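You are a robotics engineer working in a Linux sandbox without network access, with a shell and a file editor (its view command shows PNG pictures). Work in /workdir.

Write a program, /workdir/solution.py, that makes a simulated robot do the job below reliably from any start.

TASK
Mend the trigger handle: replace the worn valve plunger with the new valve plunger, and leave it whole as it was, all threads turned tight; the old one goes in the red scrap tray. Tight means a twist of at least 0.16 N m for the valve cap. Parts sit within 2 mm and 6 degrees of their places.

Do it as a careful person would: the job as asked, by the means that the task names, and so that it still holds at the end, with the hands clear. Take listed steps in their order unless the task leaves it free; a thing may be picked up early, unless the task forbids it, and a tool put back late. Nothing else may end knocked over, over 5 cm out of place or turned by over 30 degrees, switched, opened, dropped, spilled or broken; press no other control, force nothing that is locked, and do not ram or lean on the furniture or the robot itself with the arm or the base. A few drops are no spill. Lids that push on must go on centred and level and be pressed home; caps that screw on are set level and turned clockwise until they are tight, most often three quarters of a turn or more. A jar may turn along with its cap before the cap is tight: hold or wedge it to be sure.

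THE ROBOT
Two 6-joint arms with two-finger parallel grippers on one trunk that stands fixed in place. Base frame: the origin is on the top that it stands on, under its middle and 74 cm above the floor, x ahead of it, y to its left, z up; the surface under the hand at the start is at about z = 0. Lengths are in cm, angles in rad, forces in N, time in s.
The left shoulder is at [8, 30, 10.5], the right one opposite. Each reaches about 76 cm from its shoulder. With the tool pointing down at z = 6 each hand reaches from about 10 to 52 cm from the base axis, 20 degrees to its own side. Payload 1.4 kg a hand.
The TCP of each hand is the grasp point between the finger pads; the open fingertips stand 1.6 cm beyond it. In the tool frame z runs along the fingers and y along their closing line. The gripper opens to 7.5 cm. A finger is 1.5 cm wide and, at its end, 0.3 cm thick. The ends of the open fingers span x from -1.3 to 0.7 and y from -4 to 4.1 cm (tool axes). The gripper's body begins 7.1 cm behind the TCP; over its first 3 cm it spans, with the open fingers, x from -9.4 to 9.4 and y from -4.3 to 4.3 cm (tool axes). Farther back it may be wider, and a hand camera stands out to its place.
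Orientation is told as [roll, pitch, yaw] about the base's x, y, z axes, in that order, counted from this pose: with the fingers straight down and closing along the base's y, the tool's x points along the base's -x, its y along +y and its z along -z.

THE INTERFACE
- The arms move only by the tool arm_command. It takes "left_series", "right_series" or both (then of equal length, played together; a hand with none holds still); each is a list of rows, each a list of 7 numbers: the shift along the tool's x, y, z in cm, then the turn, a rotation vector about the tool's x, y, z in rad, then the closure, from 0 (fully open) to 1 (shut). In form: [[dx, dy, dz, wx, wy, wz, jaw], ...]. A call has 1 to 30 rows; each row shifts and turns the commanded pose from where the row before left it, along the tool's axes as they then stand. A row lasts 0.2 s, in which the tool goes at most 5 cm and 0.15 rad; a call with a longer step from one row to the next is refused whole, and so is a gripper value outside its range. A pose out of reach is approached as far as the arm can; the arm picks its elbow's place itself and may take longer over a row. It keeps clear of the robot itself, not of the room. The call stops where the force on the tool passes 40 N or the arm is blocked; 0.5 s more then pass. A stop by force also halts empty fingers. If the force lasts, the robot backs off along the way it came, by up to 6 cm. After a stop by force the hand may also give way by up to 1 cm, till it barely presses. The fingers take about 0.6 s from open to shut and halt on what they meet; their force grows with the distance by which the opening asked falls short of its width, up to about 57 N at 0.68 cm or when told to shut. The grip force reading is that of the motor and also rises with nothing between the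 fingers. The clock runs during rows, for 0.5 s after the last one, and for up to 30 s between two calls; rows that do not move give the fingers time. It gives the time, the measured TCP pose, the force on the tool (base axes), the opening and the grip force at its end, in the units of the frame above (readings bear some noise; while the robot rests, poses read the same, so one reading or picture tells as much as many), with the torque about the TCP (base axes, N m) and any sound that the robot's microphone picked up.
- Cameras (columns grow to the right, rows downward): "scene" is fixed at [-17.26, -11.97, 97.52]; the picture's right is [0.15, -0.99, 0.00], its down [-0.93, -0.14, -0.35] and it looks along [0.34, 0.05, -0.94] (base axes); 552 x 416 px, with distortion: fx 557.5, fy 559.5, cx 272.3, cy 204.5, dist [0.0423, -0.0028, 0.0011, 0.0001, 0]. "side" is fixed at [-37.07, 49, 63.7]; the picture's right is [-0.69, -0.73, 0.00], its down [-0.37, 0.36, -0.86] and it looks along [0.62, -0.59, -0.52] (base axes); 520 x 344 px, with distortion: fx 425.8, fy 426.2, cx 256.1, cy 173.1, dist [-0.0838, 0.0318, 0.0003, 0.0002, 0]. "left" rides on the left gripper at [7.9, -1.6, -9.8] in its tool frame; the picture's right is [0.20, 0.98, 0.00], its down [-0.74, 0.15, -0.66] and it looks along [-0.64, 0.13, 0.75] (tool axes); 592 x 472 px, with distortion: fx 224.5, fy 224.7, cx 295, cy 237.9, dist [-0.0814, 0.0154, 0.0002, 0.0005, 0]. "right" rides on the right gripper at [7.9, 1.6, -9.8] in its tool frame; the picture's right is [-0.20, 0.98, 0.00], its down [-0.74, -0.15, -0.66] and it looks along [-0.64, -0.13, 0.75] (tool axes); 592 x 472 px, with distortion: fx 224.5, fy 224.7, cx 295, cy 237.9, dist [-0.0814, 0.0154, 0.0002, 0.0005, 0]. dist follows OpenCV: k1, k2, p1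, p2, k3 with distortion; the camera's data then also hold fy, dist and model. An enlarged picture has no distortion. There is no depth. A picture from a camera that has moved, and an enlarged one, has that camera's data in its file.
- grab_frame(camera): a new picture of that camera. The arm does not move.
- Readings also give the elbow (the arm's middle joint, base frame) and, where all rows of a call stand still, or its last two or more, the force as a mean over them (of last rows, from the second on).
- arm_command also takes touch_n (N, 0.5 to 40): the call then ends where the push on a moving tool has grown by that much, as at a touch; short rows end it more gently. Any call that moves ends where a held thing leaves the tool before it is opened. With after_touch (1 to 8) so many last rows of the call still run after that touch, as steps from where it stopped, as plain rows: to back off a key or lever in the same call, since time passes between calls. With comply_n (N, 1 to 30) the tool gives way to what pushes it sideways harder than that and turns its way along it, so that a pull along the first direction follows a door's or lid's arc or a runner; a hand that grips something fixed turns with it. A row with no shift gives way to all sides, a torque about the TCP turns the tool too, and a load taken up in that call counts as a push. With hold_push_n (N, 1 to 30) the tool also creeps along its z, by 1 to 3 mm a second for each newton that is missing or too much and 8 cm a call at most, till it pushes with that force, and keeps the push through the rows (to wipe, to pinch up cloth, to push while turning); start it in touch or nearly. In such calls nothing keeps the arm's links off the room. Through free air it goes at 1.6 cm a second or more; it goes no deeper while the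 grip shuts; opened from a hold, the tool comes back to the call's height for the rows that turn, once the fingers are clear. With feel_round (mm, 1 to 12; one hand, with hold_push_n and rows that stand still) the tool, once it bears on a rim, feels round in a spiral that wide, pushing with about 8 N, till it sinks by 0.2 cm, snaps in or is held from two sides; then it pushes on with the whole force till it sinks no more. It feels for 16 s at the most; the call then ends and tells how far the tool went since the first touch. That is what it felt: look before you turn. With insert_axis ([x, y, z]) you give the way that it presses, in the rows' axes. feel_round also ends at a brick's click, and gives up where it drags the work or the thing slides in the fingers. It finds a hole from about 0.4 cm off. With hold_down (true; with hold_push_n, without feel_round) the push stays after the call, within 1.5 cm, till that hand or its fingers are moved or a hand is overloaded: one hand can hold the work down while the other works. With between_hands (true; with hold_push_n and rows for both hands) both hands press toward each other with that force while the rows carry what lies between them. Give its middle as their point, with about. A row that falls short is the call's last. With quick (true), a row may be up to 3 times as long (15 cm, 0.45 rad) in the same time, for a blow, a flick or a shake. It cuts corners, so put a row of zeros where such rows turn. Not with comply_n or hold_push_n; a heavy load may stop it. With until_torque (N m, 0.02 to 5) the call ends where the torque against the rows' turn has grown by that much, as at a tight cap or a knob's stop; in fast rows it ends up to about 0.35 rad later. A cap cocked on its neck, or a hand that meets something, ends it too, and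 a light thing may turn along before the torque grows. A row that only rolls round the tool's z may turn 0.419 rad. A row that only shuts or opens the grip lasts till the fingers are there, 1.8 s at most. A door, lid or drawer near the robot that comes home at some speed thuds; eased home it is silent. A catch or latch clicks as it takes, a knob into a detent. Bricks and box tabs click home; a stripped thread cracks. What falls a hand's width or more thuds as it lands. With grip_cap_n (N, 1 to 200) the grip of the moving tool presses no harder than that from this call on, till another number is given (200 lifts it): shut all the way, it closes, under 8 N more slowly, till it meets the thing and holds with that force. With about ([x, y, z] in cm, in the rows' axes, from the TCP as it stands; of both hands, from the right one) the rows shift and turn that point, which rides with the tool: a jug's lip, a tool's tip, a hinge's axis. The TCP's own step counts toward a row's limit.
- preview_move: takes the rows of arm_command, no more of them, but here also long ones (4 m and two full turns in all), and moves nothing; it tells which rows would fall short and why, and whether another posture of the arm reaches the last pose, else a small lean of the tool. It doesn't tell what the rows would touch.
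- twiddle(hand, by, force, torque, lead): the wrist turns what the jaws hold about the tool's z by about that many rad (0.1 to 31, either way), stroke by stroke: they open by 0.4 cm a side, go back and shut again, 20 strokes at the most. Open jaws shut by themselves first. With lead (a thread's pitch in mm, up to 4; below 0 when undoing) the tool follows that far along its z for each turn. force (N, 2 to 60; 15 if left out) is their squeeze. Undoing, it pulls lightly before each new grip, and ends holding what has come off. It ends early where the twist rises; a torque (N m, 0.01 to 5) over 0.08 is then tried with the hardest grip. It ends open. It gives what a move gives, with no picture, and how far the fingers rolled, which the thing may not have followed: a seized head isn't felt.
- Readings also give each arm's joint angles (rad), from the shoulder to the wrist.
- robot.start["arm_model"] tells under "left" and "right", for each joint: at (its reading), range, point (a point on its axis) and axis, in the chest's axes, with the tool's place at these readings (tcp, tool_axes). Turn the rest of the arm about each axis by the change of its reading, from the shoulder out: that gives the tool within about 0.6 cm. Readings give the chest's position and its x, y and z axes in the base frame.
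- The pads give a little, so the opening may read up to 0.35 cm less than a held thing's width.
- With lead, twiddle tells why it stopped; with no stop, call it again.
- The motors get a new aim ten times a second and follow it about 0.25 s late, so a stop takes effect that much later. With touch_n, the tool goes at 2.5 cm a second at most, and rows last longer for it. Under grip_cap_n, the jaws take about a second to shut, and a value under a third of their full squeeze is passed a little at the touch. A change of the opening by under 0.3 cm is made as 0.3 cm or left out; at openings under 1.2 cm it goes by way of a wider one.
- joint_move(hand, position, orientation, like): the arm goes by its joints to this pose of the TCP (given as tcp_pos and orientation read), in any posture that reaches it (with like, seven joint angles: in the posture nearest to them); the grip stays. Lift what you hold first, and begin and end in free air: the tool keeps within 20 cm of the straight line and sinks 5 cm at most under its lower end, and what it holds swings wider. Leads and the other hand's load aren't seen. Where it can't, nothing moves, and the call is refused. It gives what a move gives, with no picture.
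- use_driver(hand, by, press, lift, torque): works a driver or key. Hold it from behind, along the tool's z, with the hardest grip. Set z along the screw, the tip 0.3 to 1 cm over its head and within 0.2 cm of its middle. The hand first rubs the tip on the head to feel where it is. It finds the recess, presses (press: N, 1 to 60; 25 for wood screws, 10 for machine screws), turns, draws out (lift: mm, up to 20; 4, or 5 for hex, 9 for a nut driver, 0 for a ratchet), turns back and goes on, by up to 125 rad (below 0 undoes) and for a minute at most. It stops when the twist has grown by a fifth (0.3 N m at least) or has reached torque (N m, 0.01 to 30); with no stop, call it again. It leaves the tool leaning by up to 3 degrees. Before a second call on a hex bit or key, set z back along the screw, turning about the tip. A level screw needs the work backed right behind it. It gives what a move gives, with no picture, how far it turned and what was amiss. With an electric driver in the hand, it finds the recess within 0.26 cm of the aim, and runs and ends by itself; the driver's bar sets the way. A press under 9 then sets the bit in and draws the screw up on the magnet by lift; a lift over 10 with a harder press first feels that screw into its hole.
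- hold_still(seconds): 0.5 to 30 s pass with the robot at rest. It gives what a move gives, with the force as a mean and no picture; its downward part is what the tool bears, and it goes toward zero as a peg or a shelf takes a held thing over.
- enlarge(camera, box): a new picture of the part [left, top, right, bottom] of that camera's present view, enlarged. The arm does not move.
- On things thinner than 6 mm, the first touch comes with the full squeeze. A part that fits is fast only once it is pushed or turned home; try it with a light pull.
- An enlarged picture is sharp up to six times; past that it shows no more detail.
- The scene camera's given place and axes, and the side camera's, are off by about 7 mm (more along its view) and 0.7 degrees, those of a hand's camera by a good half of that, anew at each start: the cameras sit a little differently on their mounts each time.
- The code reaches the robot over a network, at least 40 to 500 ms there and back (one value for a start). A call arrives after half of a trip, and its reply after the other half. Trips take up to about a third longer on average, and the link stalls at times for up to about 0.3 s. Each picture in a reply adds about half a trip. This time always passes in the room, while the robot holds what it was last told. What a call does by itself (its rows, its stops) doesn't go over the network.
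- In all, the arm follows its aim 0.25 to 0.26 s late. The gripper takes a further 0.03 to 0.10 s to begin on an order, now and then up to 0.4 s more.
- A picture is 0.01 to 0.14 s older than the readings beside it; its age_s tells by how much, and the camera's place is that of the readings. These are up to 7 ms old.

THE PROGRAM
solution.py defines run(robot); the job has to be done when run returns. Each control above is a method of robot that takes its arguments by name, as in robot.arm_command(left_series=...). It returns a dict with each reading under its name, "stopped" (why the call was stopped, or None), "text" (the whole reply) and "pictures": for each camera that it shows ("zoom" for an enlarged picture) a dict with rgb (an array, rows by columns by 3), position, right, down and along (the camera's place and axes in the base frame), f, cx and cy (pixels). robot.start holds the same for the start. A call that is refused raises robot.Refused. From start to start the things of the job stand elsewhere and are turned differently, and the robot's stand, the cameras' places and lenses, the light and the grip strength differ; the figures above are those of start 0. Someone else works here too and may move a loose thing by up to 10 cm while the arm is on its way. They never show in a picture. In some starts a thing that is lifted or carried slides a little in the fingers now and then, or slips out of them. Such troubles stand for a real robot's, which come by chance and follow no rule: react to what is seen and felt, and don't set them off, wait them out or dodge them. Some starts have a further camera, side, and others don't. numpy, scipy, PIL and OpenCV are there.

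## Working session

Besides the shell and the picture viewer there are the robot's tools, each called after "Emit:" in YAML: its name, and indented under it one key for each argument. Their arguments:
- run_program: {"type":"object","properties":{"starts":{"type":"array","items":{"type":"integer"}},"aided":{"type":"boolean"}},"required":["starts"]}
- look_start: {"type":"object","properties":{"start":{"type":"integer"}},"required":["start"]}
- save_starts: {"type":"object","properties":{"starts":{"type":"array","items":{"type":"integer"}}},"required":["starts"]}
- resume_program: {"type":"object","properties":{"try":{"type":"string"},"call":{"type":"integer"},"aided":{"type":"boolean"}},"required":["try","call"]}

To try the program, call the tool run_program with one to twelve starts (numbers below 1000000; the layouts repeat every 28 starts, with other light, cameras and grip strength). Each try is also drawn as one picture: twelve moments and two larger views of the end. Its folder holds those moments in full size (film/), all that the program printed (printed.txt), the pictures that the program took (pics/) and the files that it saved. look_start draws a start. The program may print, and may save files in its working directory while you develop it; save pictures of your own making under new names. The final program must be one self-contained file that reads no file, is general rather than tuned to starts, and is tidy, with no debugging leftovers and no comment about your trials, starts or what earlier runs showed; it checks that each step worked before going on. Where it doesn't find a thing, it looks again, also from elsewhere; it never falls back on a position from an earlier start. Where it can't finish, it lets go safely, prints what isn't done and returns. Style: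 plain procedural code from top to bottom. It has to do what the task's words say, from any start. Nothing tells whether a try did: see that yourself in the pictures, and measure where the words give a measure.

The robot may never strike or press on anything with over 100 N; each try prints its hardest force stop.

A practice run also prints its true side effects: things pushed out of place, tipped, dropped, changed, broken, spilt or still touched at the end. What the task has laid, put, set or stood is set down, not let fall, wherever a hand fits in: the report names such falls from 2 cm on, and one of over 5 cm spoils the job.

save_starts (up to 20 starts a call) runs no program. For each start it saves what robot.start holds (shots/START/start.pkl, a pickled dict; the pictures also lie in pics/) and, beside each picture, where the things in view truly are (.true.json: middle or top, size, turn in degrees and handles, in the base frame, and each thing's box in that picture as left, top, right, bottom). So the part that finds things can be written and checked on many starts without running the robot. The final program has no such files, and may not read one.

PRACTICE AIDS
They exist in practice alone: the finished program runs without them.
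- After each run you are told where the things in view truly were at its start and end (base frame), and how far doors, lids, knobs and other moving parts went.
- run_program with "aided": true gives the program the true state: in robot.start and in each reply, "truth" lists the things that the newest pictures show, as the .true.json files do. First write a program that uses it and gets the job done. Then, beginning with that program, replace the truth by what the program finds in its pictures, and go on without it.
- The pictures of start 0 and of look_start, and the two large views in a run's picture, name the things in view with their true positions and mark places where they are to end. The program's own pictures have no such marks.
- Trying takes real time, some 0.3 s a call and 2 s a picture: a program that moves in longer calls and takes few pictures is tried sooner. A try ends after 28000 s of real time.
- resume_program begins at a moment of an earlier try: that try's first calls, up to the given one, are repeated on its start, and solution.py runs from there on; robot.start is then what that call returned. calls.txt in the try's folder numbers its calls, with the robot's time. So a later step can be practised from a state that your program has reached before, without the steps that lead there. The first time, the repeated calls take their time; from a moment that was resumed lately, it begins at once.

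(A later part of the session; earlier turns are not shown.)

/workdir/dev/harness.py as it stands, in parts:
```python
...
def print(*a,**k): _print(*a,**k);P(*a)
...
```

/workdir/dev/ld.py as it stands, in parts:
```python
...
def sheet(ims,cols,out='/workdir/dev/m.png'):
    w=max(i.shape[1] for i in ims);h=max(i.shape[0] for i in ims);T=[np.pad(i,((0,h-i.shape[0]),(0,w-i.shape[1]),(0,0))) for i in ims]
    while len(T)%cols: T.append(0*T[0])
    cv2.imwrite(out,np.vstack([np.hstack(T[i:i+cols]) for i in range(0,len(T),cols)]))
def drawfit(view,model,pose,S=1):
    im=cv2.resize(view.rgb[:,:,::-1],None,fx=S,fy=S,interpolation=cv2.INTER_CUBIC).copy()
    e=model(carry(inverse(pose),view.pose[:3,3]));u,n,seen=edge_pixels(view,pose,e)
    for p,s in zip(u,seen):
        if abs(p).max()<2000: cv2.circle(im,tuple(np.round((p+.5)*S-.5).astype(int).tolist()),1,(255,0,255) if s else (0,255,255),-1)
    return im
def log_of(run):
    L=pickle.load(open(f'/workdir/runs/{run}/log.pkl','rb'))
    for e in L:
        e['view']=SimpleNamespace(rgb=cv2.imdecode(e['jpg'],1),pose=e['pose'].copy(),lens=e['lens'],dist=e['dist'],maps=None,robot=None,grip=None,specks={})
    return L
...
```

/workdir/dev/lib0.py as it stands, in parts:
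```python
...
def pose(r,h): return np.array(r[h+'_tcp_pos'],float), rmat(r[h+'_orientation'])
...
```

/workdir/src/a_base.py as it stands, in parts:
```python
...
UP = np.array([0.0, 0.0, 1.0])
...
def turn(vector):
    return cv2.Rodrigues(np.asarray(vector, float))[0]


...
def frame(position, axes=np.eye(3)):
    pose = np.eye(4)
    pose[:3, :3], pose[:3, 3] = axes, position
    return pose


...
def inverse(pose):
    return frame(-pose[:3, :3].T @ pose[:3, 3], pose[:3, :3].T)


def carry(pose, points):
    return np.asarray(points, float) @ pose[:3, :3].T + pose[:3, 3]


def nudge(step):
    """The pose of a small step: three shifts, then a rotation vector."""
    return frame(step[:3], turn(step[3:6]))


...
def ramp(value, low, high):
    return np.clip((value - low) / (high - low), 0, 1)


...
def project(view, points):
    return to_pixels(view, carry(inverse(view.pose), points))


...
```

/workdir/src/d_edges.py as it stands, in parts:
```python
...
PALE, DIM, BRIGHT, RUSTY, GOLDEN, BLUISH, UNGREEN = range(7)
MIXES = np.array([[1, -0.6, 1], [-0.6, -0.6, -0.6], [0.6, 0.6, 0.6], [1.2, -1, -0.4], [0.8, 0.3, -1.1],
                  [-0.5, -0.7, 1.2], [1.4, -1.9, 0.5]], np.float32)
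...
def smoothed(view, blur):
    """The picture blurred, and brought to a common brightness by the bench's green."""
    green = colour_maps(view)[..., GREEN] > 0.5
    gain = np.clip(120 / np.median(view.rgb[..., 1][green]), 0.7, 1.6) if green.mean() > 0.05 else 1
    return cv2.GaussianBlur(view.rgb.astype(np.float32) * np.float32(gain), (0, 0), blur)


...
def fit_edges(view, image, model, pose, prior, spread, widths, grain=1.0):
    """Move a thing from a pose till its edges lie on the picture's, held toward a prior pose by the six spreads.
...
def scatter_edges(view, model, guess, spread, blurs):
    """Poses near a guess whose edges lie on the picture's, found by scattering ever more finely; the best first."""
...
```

View /workdir/dev/m.png

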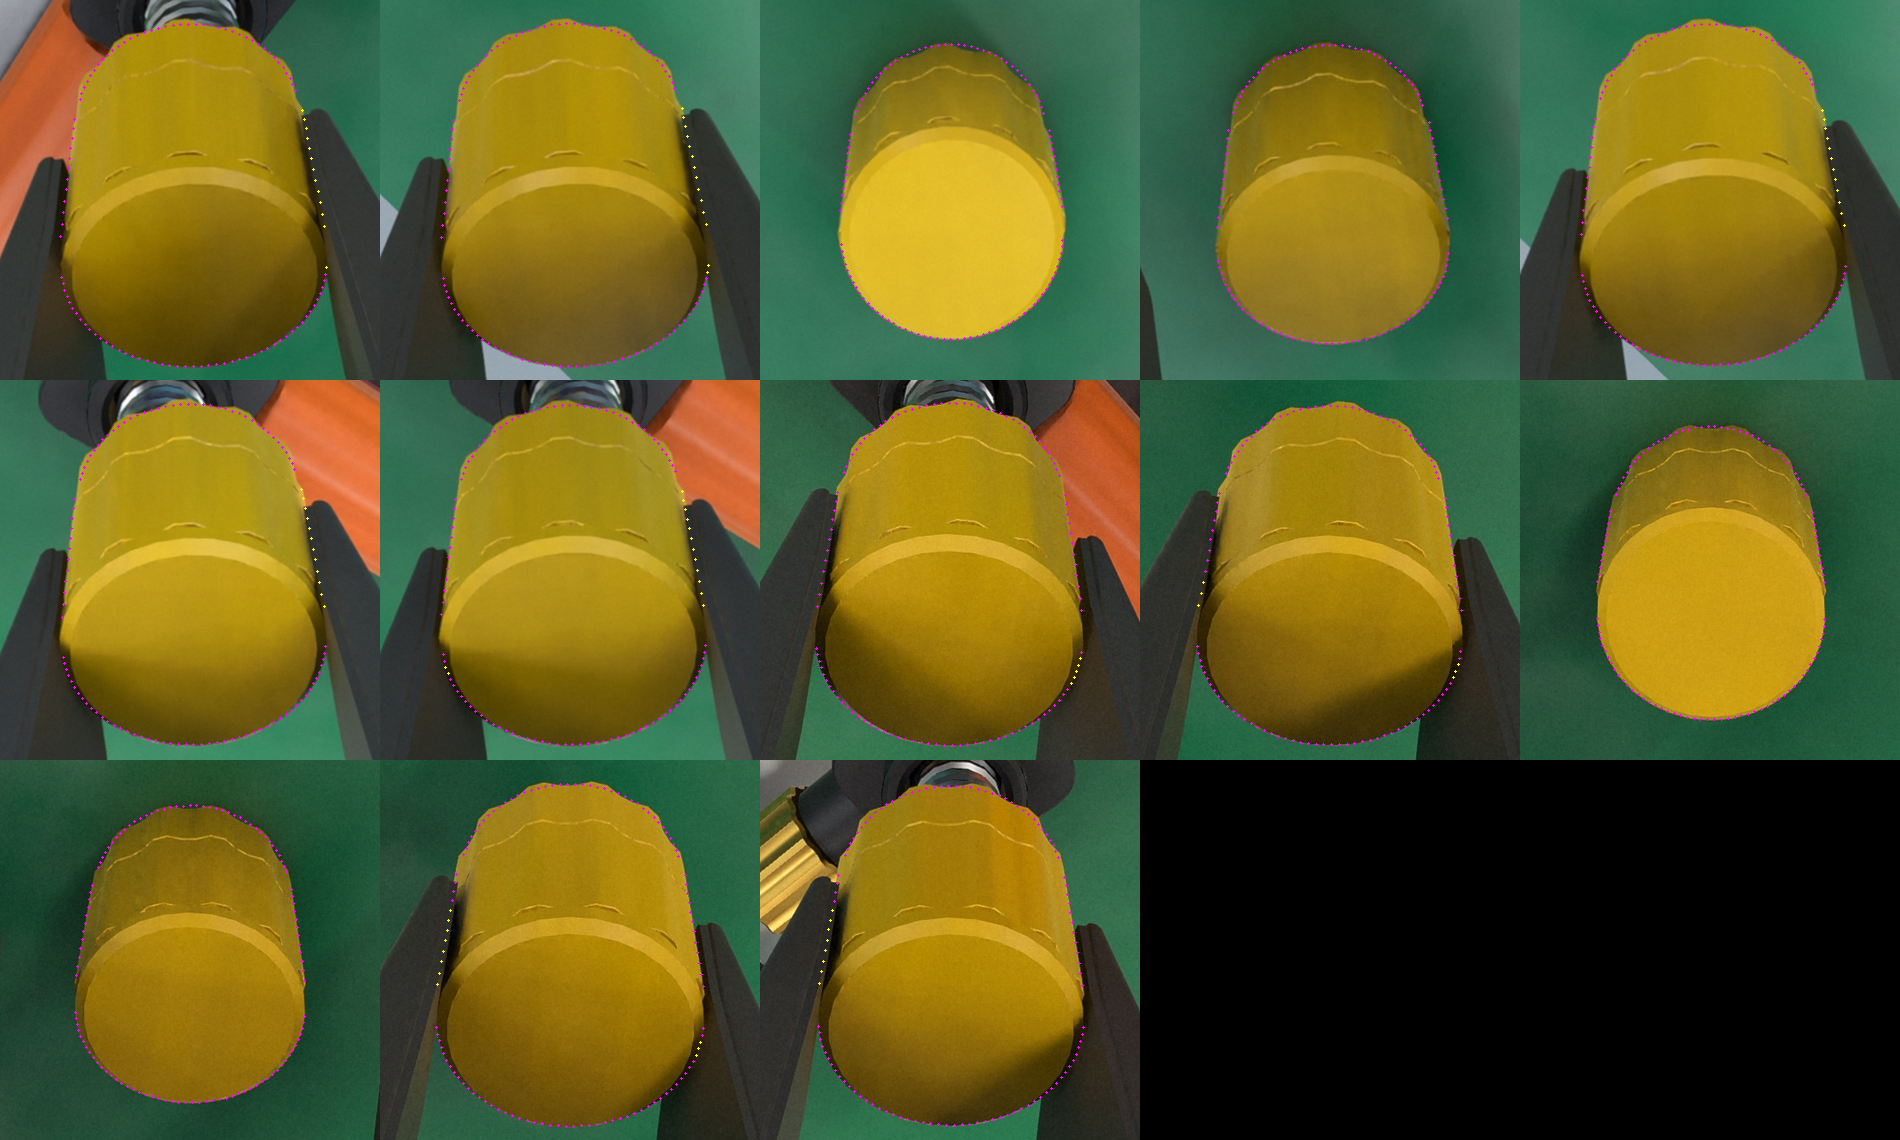

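```bash
cd /workdir && cat > dev/t42.py <<'E'
exec(open('/workdir/dev/ld.py').read())
def helix(g,hand=1):
    N=int(g.get('N',14));T=8
    def model(eye):
        k=np.arange(N*T+1);a=hand*2*np.pi*k/N
        C=np.c_[g['R']*np.cos(a),g['R']*np.sin(a),g['z0']+(g['z1']-g['z0'])*k/(N*T)]
        def along(ts): return np.vstack([C[:-1]+t*np.diff(C,axis=0) for t in ts]),np.tile(np.diff(C,axis=0),(len(ts),1))
        P,D=along([.27,.73]);D/=np.linalg.norm(D,axis=1)[:,None]
        ray=P-eye;n=np.cross(D,ray);n/=np.linalg.norm(n,axis=1)[:,None]
        out=np.cross(D,UP)*hand;out/=np.linalg.norm(out,axis=1)[:,None]
        ext=np.maximum(g['wr']*abs((n*out).sum(1)),g['wz']*abs(n[:,2]))[:,None]
        E=np.vstack([np.c_[P+s*ext*n,D,s*n,np.full(len(P),UNGREEN)] for s in(1,-1)])
        if 'keep' not in g or g['keep'] is None:
            Q,_=along([0,.25,.5,.75]);t=E[:,:3]+.035*E[:,6:9]-eye;t/=np.linalg.norm(t,axis=1)[:,None]
            rel=Q-eye;d2=(rel**2).sum(1)[None]-(t@rel.T)**2
            keep=d2.min(1)>.095**2
        else: keep=g['keep']
        model.keep=keep
        return E[keep]
    return model
if __name__=='__main__':
    g=dict(R=.6,z0=.1,z1=2.5,wr=.1,wz=.1)
    L=log_of('017_start13');ims=[]
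    for e in L:
        for f in e.get('fits',[]):
            if f['name']=='spring' and e['call'] in (97,168,173):
                v=e['view'];v.grip=(e['camera'],e['gap']);image=smoothed(v,1.0)
                for hand in(1,-1):
                    m=helix(g,hand);best=[];t0=time.time()
                    for ph in np.arange(12)*np.pi/6:
                        guess=f['fit'].pose@frame([0,0,0],turn([0,0,ph]));sp=np.array([.15,.15,.2,.03,.03,.2])
                        for tr in scatter_edges(v,m,guess,sp,(5,3,2))[:1]:
                            r=fit_edges(v,image,m,tr,guess,sp*2,(3,2),1.2);best.append(r)
                    r=max(best,key=lambda r:r.fitting);print(e['call'],hand,[b.fitting for b in best],round(r.share,2),r.pose[:3,3],np.degrees(r.pose[:2,2]),round(time.time()-t0,1))
                    c=project(v,carry(r.pose,1.4*UP)).astype(int)*2
                    ims.append(drawfit(v,m,r.pose,2)[c[1]-250:c[1]+250,c[0]-170:c[0]+170])
    sheet(ims,6)
E
python dev/t42.py
```

```text
97 1 [18, 22, 20, 21, 25, 18, 14, 18, 21, 21, 22, 20] 0.44 [ 22.16 -20.4    5.89] [-2.6   5.68] 0.7
97 -1 [17, 19, 20, 20, 22, 13, 17, 17, 18, 21, 22, 17] 0.65 [ 22.13 -20.25   5.58] [-2.11 -4.99] 0.7
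168 1 [29, 32, 33, 37, 32, 37, 33, 35, 31, 35, 33, 32] 0.53 [ 22.26 -19.83  -0.16] [ 1.79 -0.08] 0.9
168 -1 [21, 23, 20, 15, 21, 15, 19, 19, 19, 20, 15, 17] 0.33 [ 22.2  -19.91   0.06] [ 1.39 -0.72] 0.9
173 1 [13, 20, 18, 19, 18, 17, 15, 14, 20, 18, 18, 12] 0.74 [ 22.37 -19.65   4.46] [-4.13 -4.92] 0.6
173 -1 [13, 15, 13, 12, 12, 15, 16, 12, 17, 18, 18, 14] 0.46 [ 22.33 -19.71   4.67] [-5.92 -6.12] 0.6
```

View /workdir/dev/m.png

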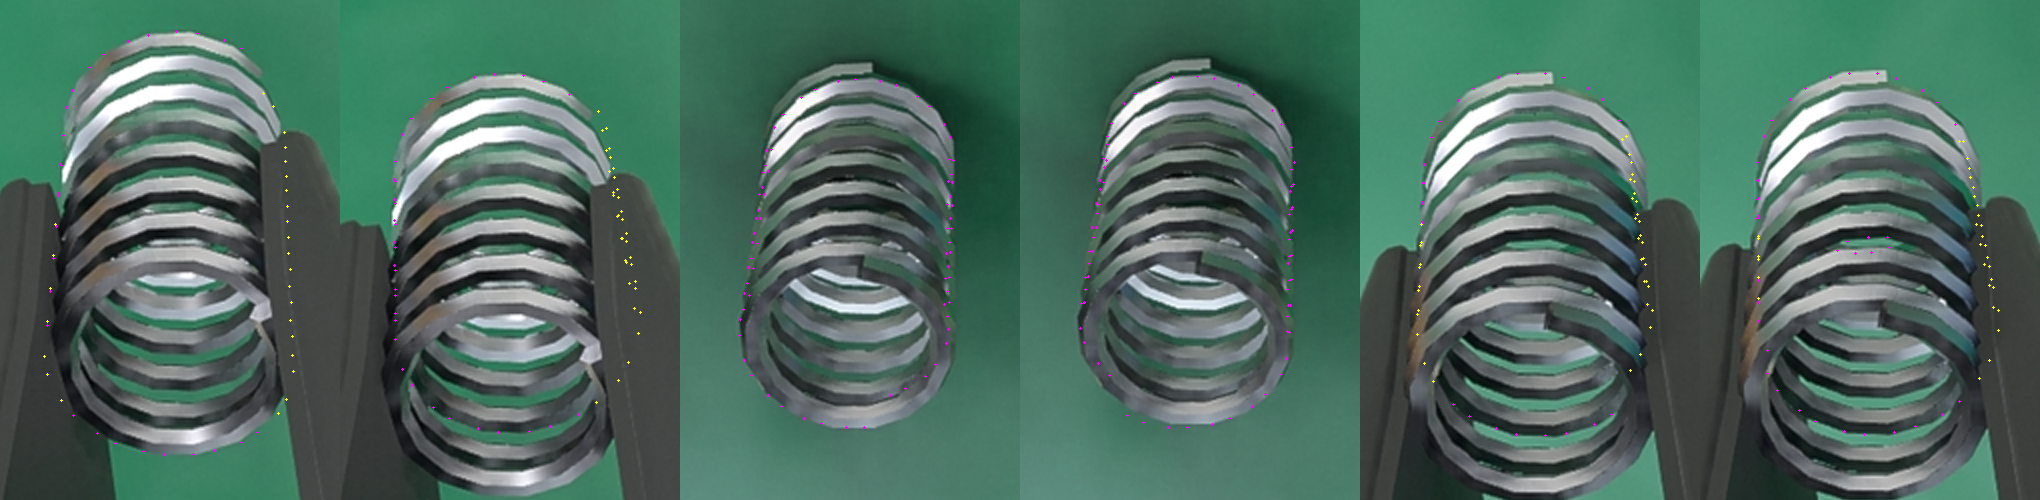

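```bash
cd /workdir && cat > dev/t43.py <<'E'
exec(open('/workdir/dev/ld.py').read())
def rings(R,w,z0,z1,N,hand,T=8):
    k=np.arange(N*T+1);a=hand*2*np.pi*k/N;out=np.c_[np.cos(a),np.sin(a),0*a]
    C=R*out+np.outer(z0+(z1-z0)*k/(N*T),UP)
    return np.stack([C+w*out,C+w*UP,C-w*out,C-w*UP],1)
def render(v,pose,V,o,shape,S=2):
    u=(project(v,carry(pose,V))-o+.5)*S-.5;u=np.rint(u*16).astype(np.int32);m=np.zeros((shape[0]*S,shape[1]*S),np.uint8)
    for i in range(len(u)-1):
        cv2.fillConvexPoly(m,cv2.convexHull(u[i:i+2].reshape(-1,2)),255,8,4)
    return cv2.resize(m,shape[::-1],interpolation=cv2.INTER_AREA)/255.
L=log_of('017_start13');ims=[];rng=np.random.default_rng(0)
for e in L:
    for f in e.get('fits',[]):
        if f['name']=='spring' and e['call'] in (173,):
            v=e['view'];p0=f['fit'].pose;c=project(v,carry(p0,1.3*UP)).astype(int);o=c-[85,140];sh=(270,170)
            crop=v.rgb[o[1]:o[1]+sh[0],o[0]:o[0]+sh[1]].astype(np.float32);ug=crop@MIXES[UNGREEN];M=ramp(ug,-110,-60)
            fing=np.zeros(sh,bool);fing[85:,:32]=1;fing[85:,140:]=1
            eye=carry(inverse(p0),v.pose[:3,3]);ph=np.arctan2(eye[1],eye[0])
            for hand,N in((1,14),(-1,14),(1,12),(1,16)):
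                def cost(x,blur):
                    pose=p0@frame([0,0,0],turn([0,0,ph]))@nudge(x[:6]);m=render(v,pose,rings(*x[6:9],2.6-x[8],N,hand),o,sh)
                    d=cv2.GaussianBlur((m-M)*~fing,(0,0),blur);return (d**2).sum(),m
                x=np.array([0,0,-.2,0,0,0,.61,.085,.09]);s=np.array([.15,.05,.15,.03,.02,.15,.015,.01,.04])
                C=np.diag(s**2)
                for it in range(22):
                    X=rng.multivariate_normal(x,C,70);sc=np.array([cost(y,max(.6,2.5-.15*it))[0] for y in X]);B=X[np.argsort(sc)[:12]]
                    C=.6*C+.4*(B-x).T@(B-x)/12;x=B.mean(0)
                cc,m=cost(x,.6);print(hand,N,round(cc),x.round(3),flush=True)
                ims.append(cv2.resize((np.dstack([m,M,m])*255).astype(np.uint8),None,fx=2.5,fy=2.5))
sheet(ims,4)
E
time python dev/t43.py
```

```text
1 14 1855 [ 0.29  0.    0.07 -0.03 -0.13 -0.11  0.66  0.11 -0.01]
-1 14 1860 [ 0.39  0.06  0.4  -0.04 -0.06  0.97  0.65  0.12  0.01]
1 12 1856 [ 0.24  0.01  0.07 -0.03 -0.07 -0.09  0.66  0.11 -0.08]
1 16 1805 [ 0.21  0.01 -0.01 -0.03 -0.09 -0.1   0.65  0.11 -0.1 ]
real	0m6.320s
user	0m6.367s
sys	0m0.075s
```

View /workdir/dev/m.png

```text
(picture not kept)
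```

```bash
cd /workdir && cat > dev/t43.py <<'E'
exec(open('/workdir/dev/ld.py').read())
def rings(g,N,T=8):
    R,w,z0,za,ta=g
    k=np.arange(N*T+1);a=2*np.pi*k/N;out=np.c_[np.cos(a),np.sin(a),0*a]
    C=R*out+np.outer(np.interp(k/N,[0,ta,T-ta,T],[z0,za,2.6-za,2.6-z0]),UP)
    return np.stack([C+w*out,C+w*UP,C-w*out,C-w*UP],1)
def render(v,pose,V,o,shape,S=3):
    u=(project(v,carry(pose,V))-o+.5)*S-.5;u=np.rint(u*16).astype(np.int32);m=np.zeros((shape[0]*S,shape[1]*S),np.uint8)
    for i in range(len(u)-1):
        cv2.fillConvexPoly(m,cv2.convexHull(u[i:i+2].reshape(-1,2)),255,8,4)
    return cv2.resize(m,shape[::-1],interpolation=cv2.INTER_AREA)/255.
L=log_of('017_start13');ims=[];rng=np.random.default_rng(0)
for e in L:
    for f in e.get('fits',[]):
        if f['name']=='spring' and e['call'] in (168,173):
            v=e['view'];p0=f['fit'].pose;c=project(v,carry(p0,1.3*UP)).astype(int);o=c-[85,140];sh=(270,170)
            crop=v.rgb[o[1]:o[1]+sh[0],o[0]:o[0]+sh[1]].astype(np.float32);ug=crop@MIXES[UNGREEN];M=ramp(ug,-110,-60) if e['call']==173 else ramp(ug/crop[...,1],-.65,-.35)
            fing=np.zeros(sh,np.uint8)
            if e['call']==173:
                cv2.fillPoly(fing,[np.array([[0,105],[34,105],[34,200],[66,232],[70,270],[0,270]]),np.array([[170,80],[132,80],[132,215],[145,270],[170,270]])],1)
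            fing=fing>0
            eye=carry(inverse(p0),v.pose[:3,3]);ph=np.arctan2(eye[1],eye[0])
            for N in(12,14,16):
                def cost(x,blur):
                    pose=p0@frame(1.3*UP,turn([0,0,ph]))@nudge(x[:6])@frame(-1.3*UP);m=render(v,pose,rings(x[6:],N),o,sh)
                    d=cv2.GaussianBlur((m-M)*~fing,(0,0),blur);return (d**2).sum(),m
                x=np.array([0,0,-.1,0,0,0,.61,.085,.09,.3,1]);s=np.array([.12,.04,.12,.02,.03,.12,.01,.006,.01,.03,.15])
                C=np.diag(s**2)
                for it in range(45):
                    X=rng.multivariate_normal(x,C,120);sc=np.array([cost(y,max(.6,2-.08*it))[0] for y in X]);B=X[np.argsort(sc)[:20]]
                    C=.7*C+.3*(B-x).T@(B-x)/20;x=B.mean(0)
                cc,m=cost(x,.6);print(N,round(cc),x.round(3).tolist(),flush=True)
                ims.append(cv2.resize((np.dstack([m,M,m])*255*(1-.5*fing[...,None])).astype(np.uint8),None,fx=2,fy=2))
sheet(ims,6)
E
time python dev/t43.py
```

```text
12 1349 [0.379, 0.023, 0.565, -0.002, 0.047, -0.08, 0.593, 0.092, -0.113, 0.216, 1.259]
14 1321 [0.805, 0.024, 1.263, 0.003, 0.04, -0.067, 0.558, 0.086, -0.001, 0.238, 1.101]
16 1281 [0.718, 0.021, 1.118, -0.001, 0.045, -0.066, 0.562, 0.086, -0.046, 0.284, 1.297]
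12 257 [0.761, 0.026, 1.149, 0.006, -0.056, -0.128, 0.591, 0.095, 0.053, 0.244, 1.04]
14 204 [0.526, 0.028, 0.72, 0.007, -0.059, -0.134, 0.61, 0.098, 0.01, 0.215, 1.052]
16 176 [0.432, 0.028, 0.545, 0.009, -0.056, -0.141, 0.616, 0.098, -0.013, 0.185, 1.034]
real	0m31.052s
user	0m30.947s
sys	0m0.109s
```

View /workdir/dev/m.png

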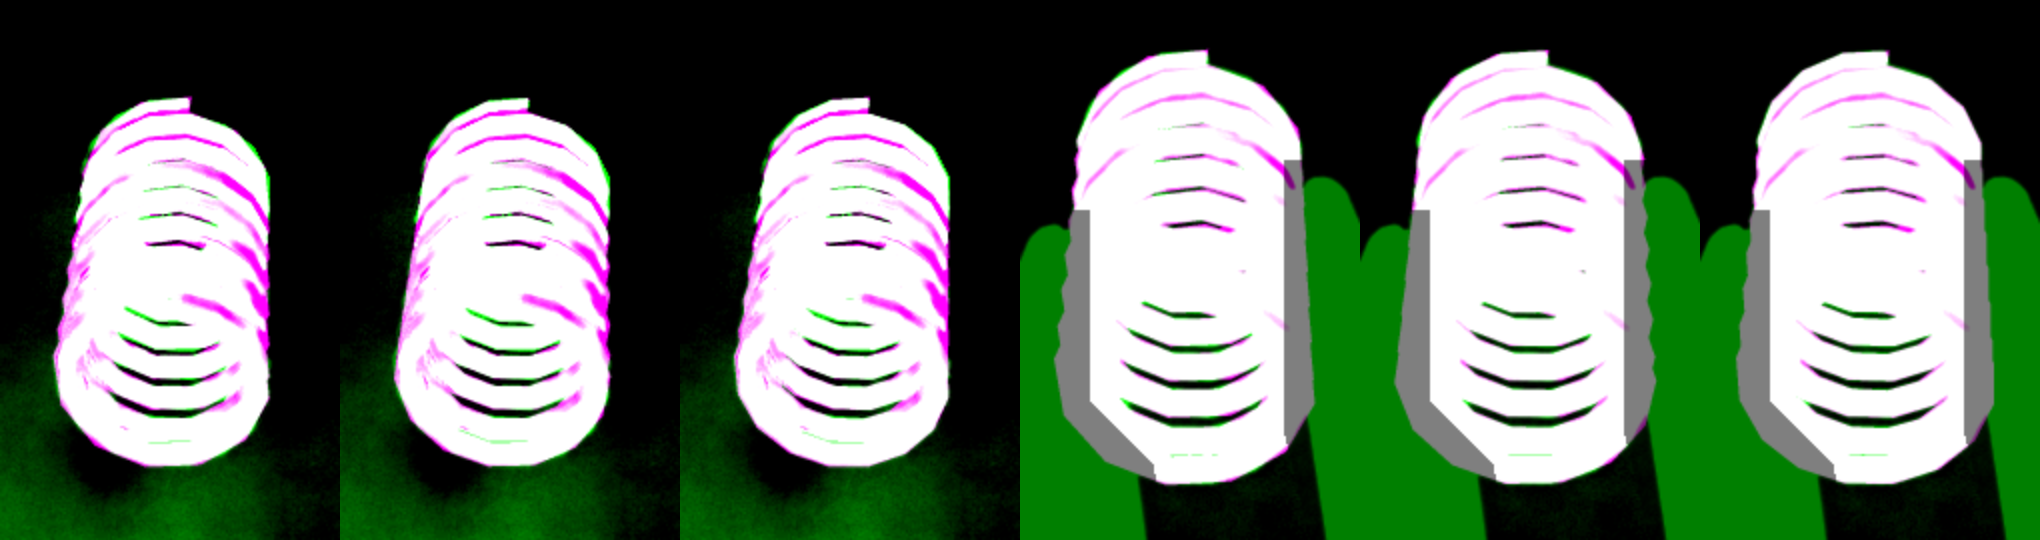

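```bash
cd /workdir && python - <<'E'
exec(open('/workdir/dev/ld.py').read())
T=TR(0)
for k in('valve spring','valve cap','new valve plunger'): print(k,T.get(k))
L=log_of('017_start13')
for e in L:
    if e['call'] in(168,): print(e['truth']['valve spring'],e['truth']['valve cap'])
for r in sorted(glob.glob('runs/01[3-7]*/log.pkl')):
    L=pickle.load(open(r,'rb'));from collections import Counter
    print(r,Counter(f['name'] for e in L for f in e.get('fits',[])))
E
```

```text
valve spring None
valve cap {'name': 'valve cap', 'centre': [14.5, -20.0, 7.6], 'size': [3.0, 3.0, 3.2], 'yaw': -90.0, 'tilt': 0, 'foot_top_z': [6.0, 9.2]}
new valve plunger {'name': 'new valve plunger', 'centre': [22.5, -24.8, 2.3], 'size': [1.5, 1.5, 4.5], 'yaw': 138.0, 'tilt': 0, 'foot_top_z': [0.0, 4.5]}
{'name': 'valve spring', 'centre': [22.2, -20.4, 1.3], 'size': [1.4, 1.4, 2.6], 'yaw': -126.0, 'tilt': 0, 'foot_top_z': [0.0, 2.6]} {'name': 'valve cap', 'centre': [12.3, -8.4, 1.6], 'size': [3.0, 3.0, 3.2], 'yaw': -122.0, 'tilt': 0, 'foot_top_z': [0.0, 3.2]}
runs/013_start0/log.pkl Counter({'new plunger': 1, 'cap': 1})
runs/013_start13/log.pkl Counter({'new plunger': 1, 'cap': 1})
runs/013_start22/log.pkl Counter({'new plunger': 1, 'cap': 1})
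runs/014_start0/log.pkl Counter({'new plunger': 3, 'spring': 2, 'cap': 1, 'worn plunger': 1})
runs/015_start0/log.pkl Counter()
runs/016_start0/log.pkl Counter()
runs/017_start0/log.pkl Counter({'spring': 8, 'cap': 7, 'new plunger': 5, 'worn plunger': 1})
runs/017_start13/log.pkl Counter({'spring': 9, 'new plunger': 5, 'cap': 2, 'worn plunger': 1})
runs/017_start18/log.pkl Counter({'cap': 7, 'spring': 6, 'new plunger': 5, 'worn plunger': 1})
runs/017_start22/log.pkl Counter({'cap': 6, 'spring': 6, 'new plunger': 5, 'worn plunger': 1})
```

```bash
cd /workdir && cat > dev/t41.py <<'E'
exec(open('/workdir/dev/ld.py').read())
ims=[]
for run,calls in (('017_start0',(70,228)),('017_start22',(67,)),('017_start18',None),('017_start13',None)):
    L=log_of(run);n=0
    for e in L:
        for f in e.get('fits',[]):
            if f['name']=='cap' and f['fit'] and ((calls and e['call'] in calls) or (not calls and e['tag'] in('park','insert') )):
                v=e['view'];pose=f['fit'].pose
                c=project(v,carry(pose,1.75*UP)).astype(int);raw=v.rgb[:,:,::-1]
                ims.append(cv2.resize(raw[max(c[1]-195,0):c[1]+195,c[0]-150:c[0]+150],None,fx=2,fy=2,interpolation=cv2.INTER_CUBIC))
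sheet(ims[:6],3)
E
python dev/t41.py
```

```text
(no output)
```

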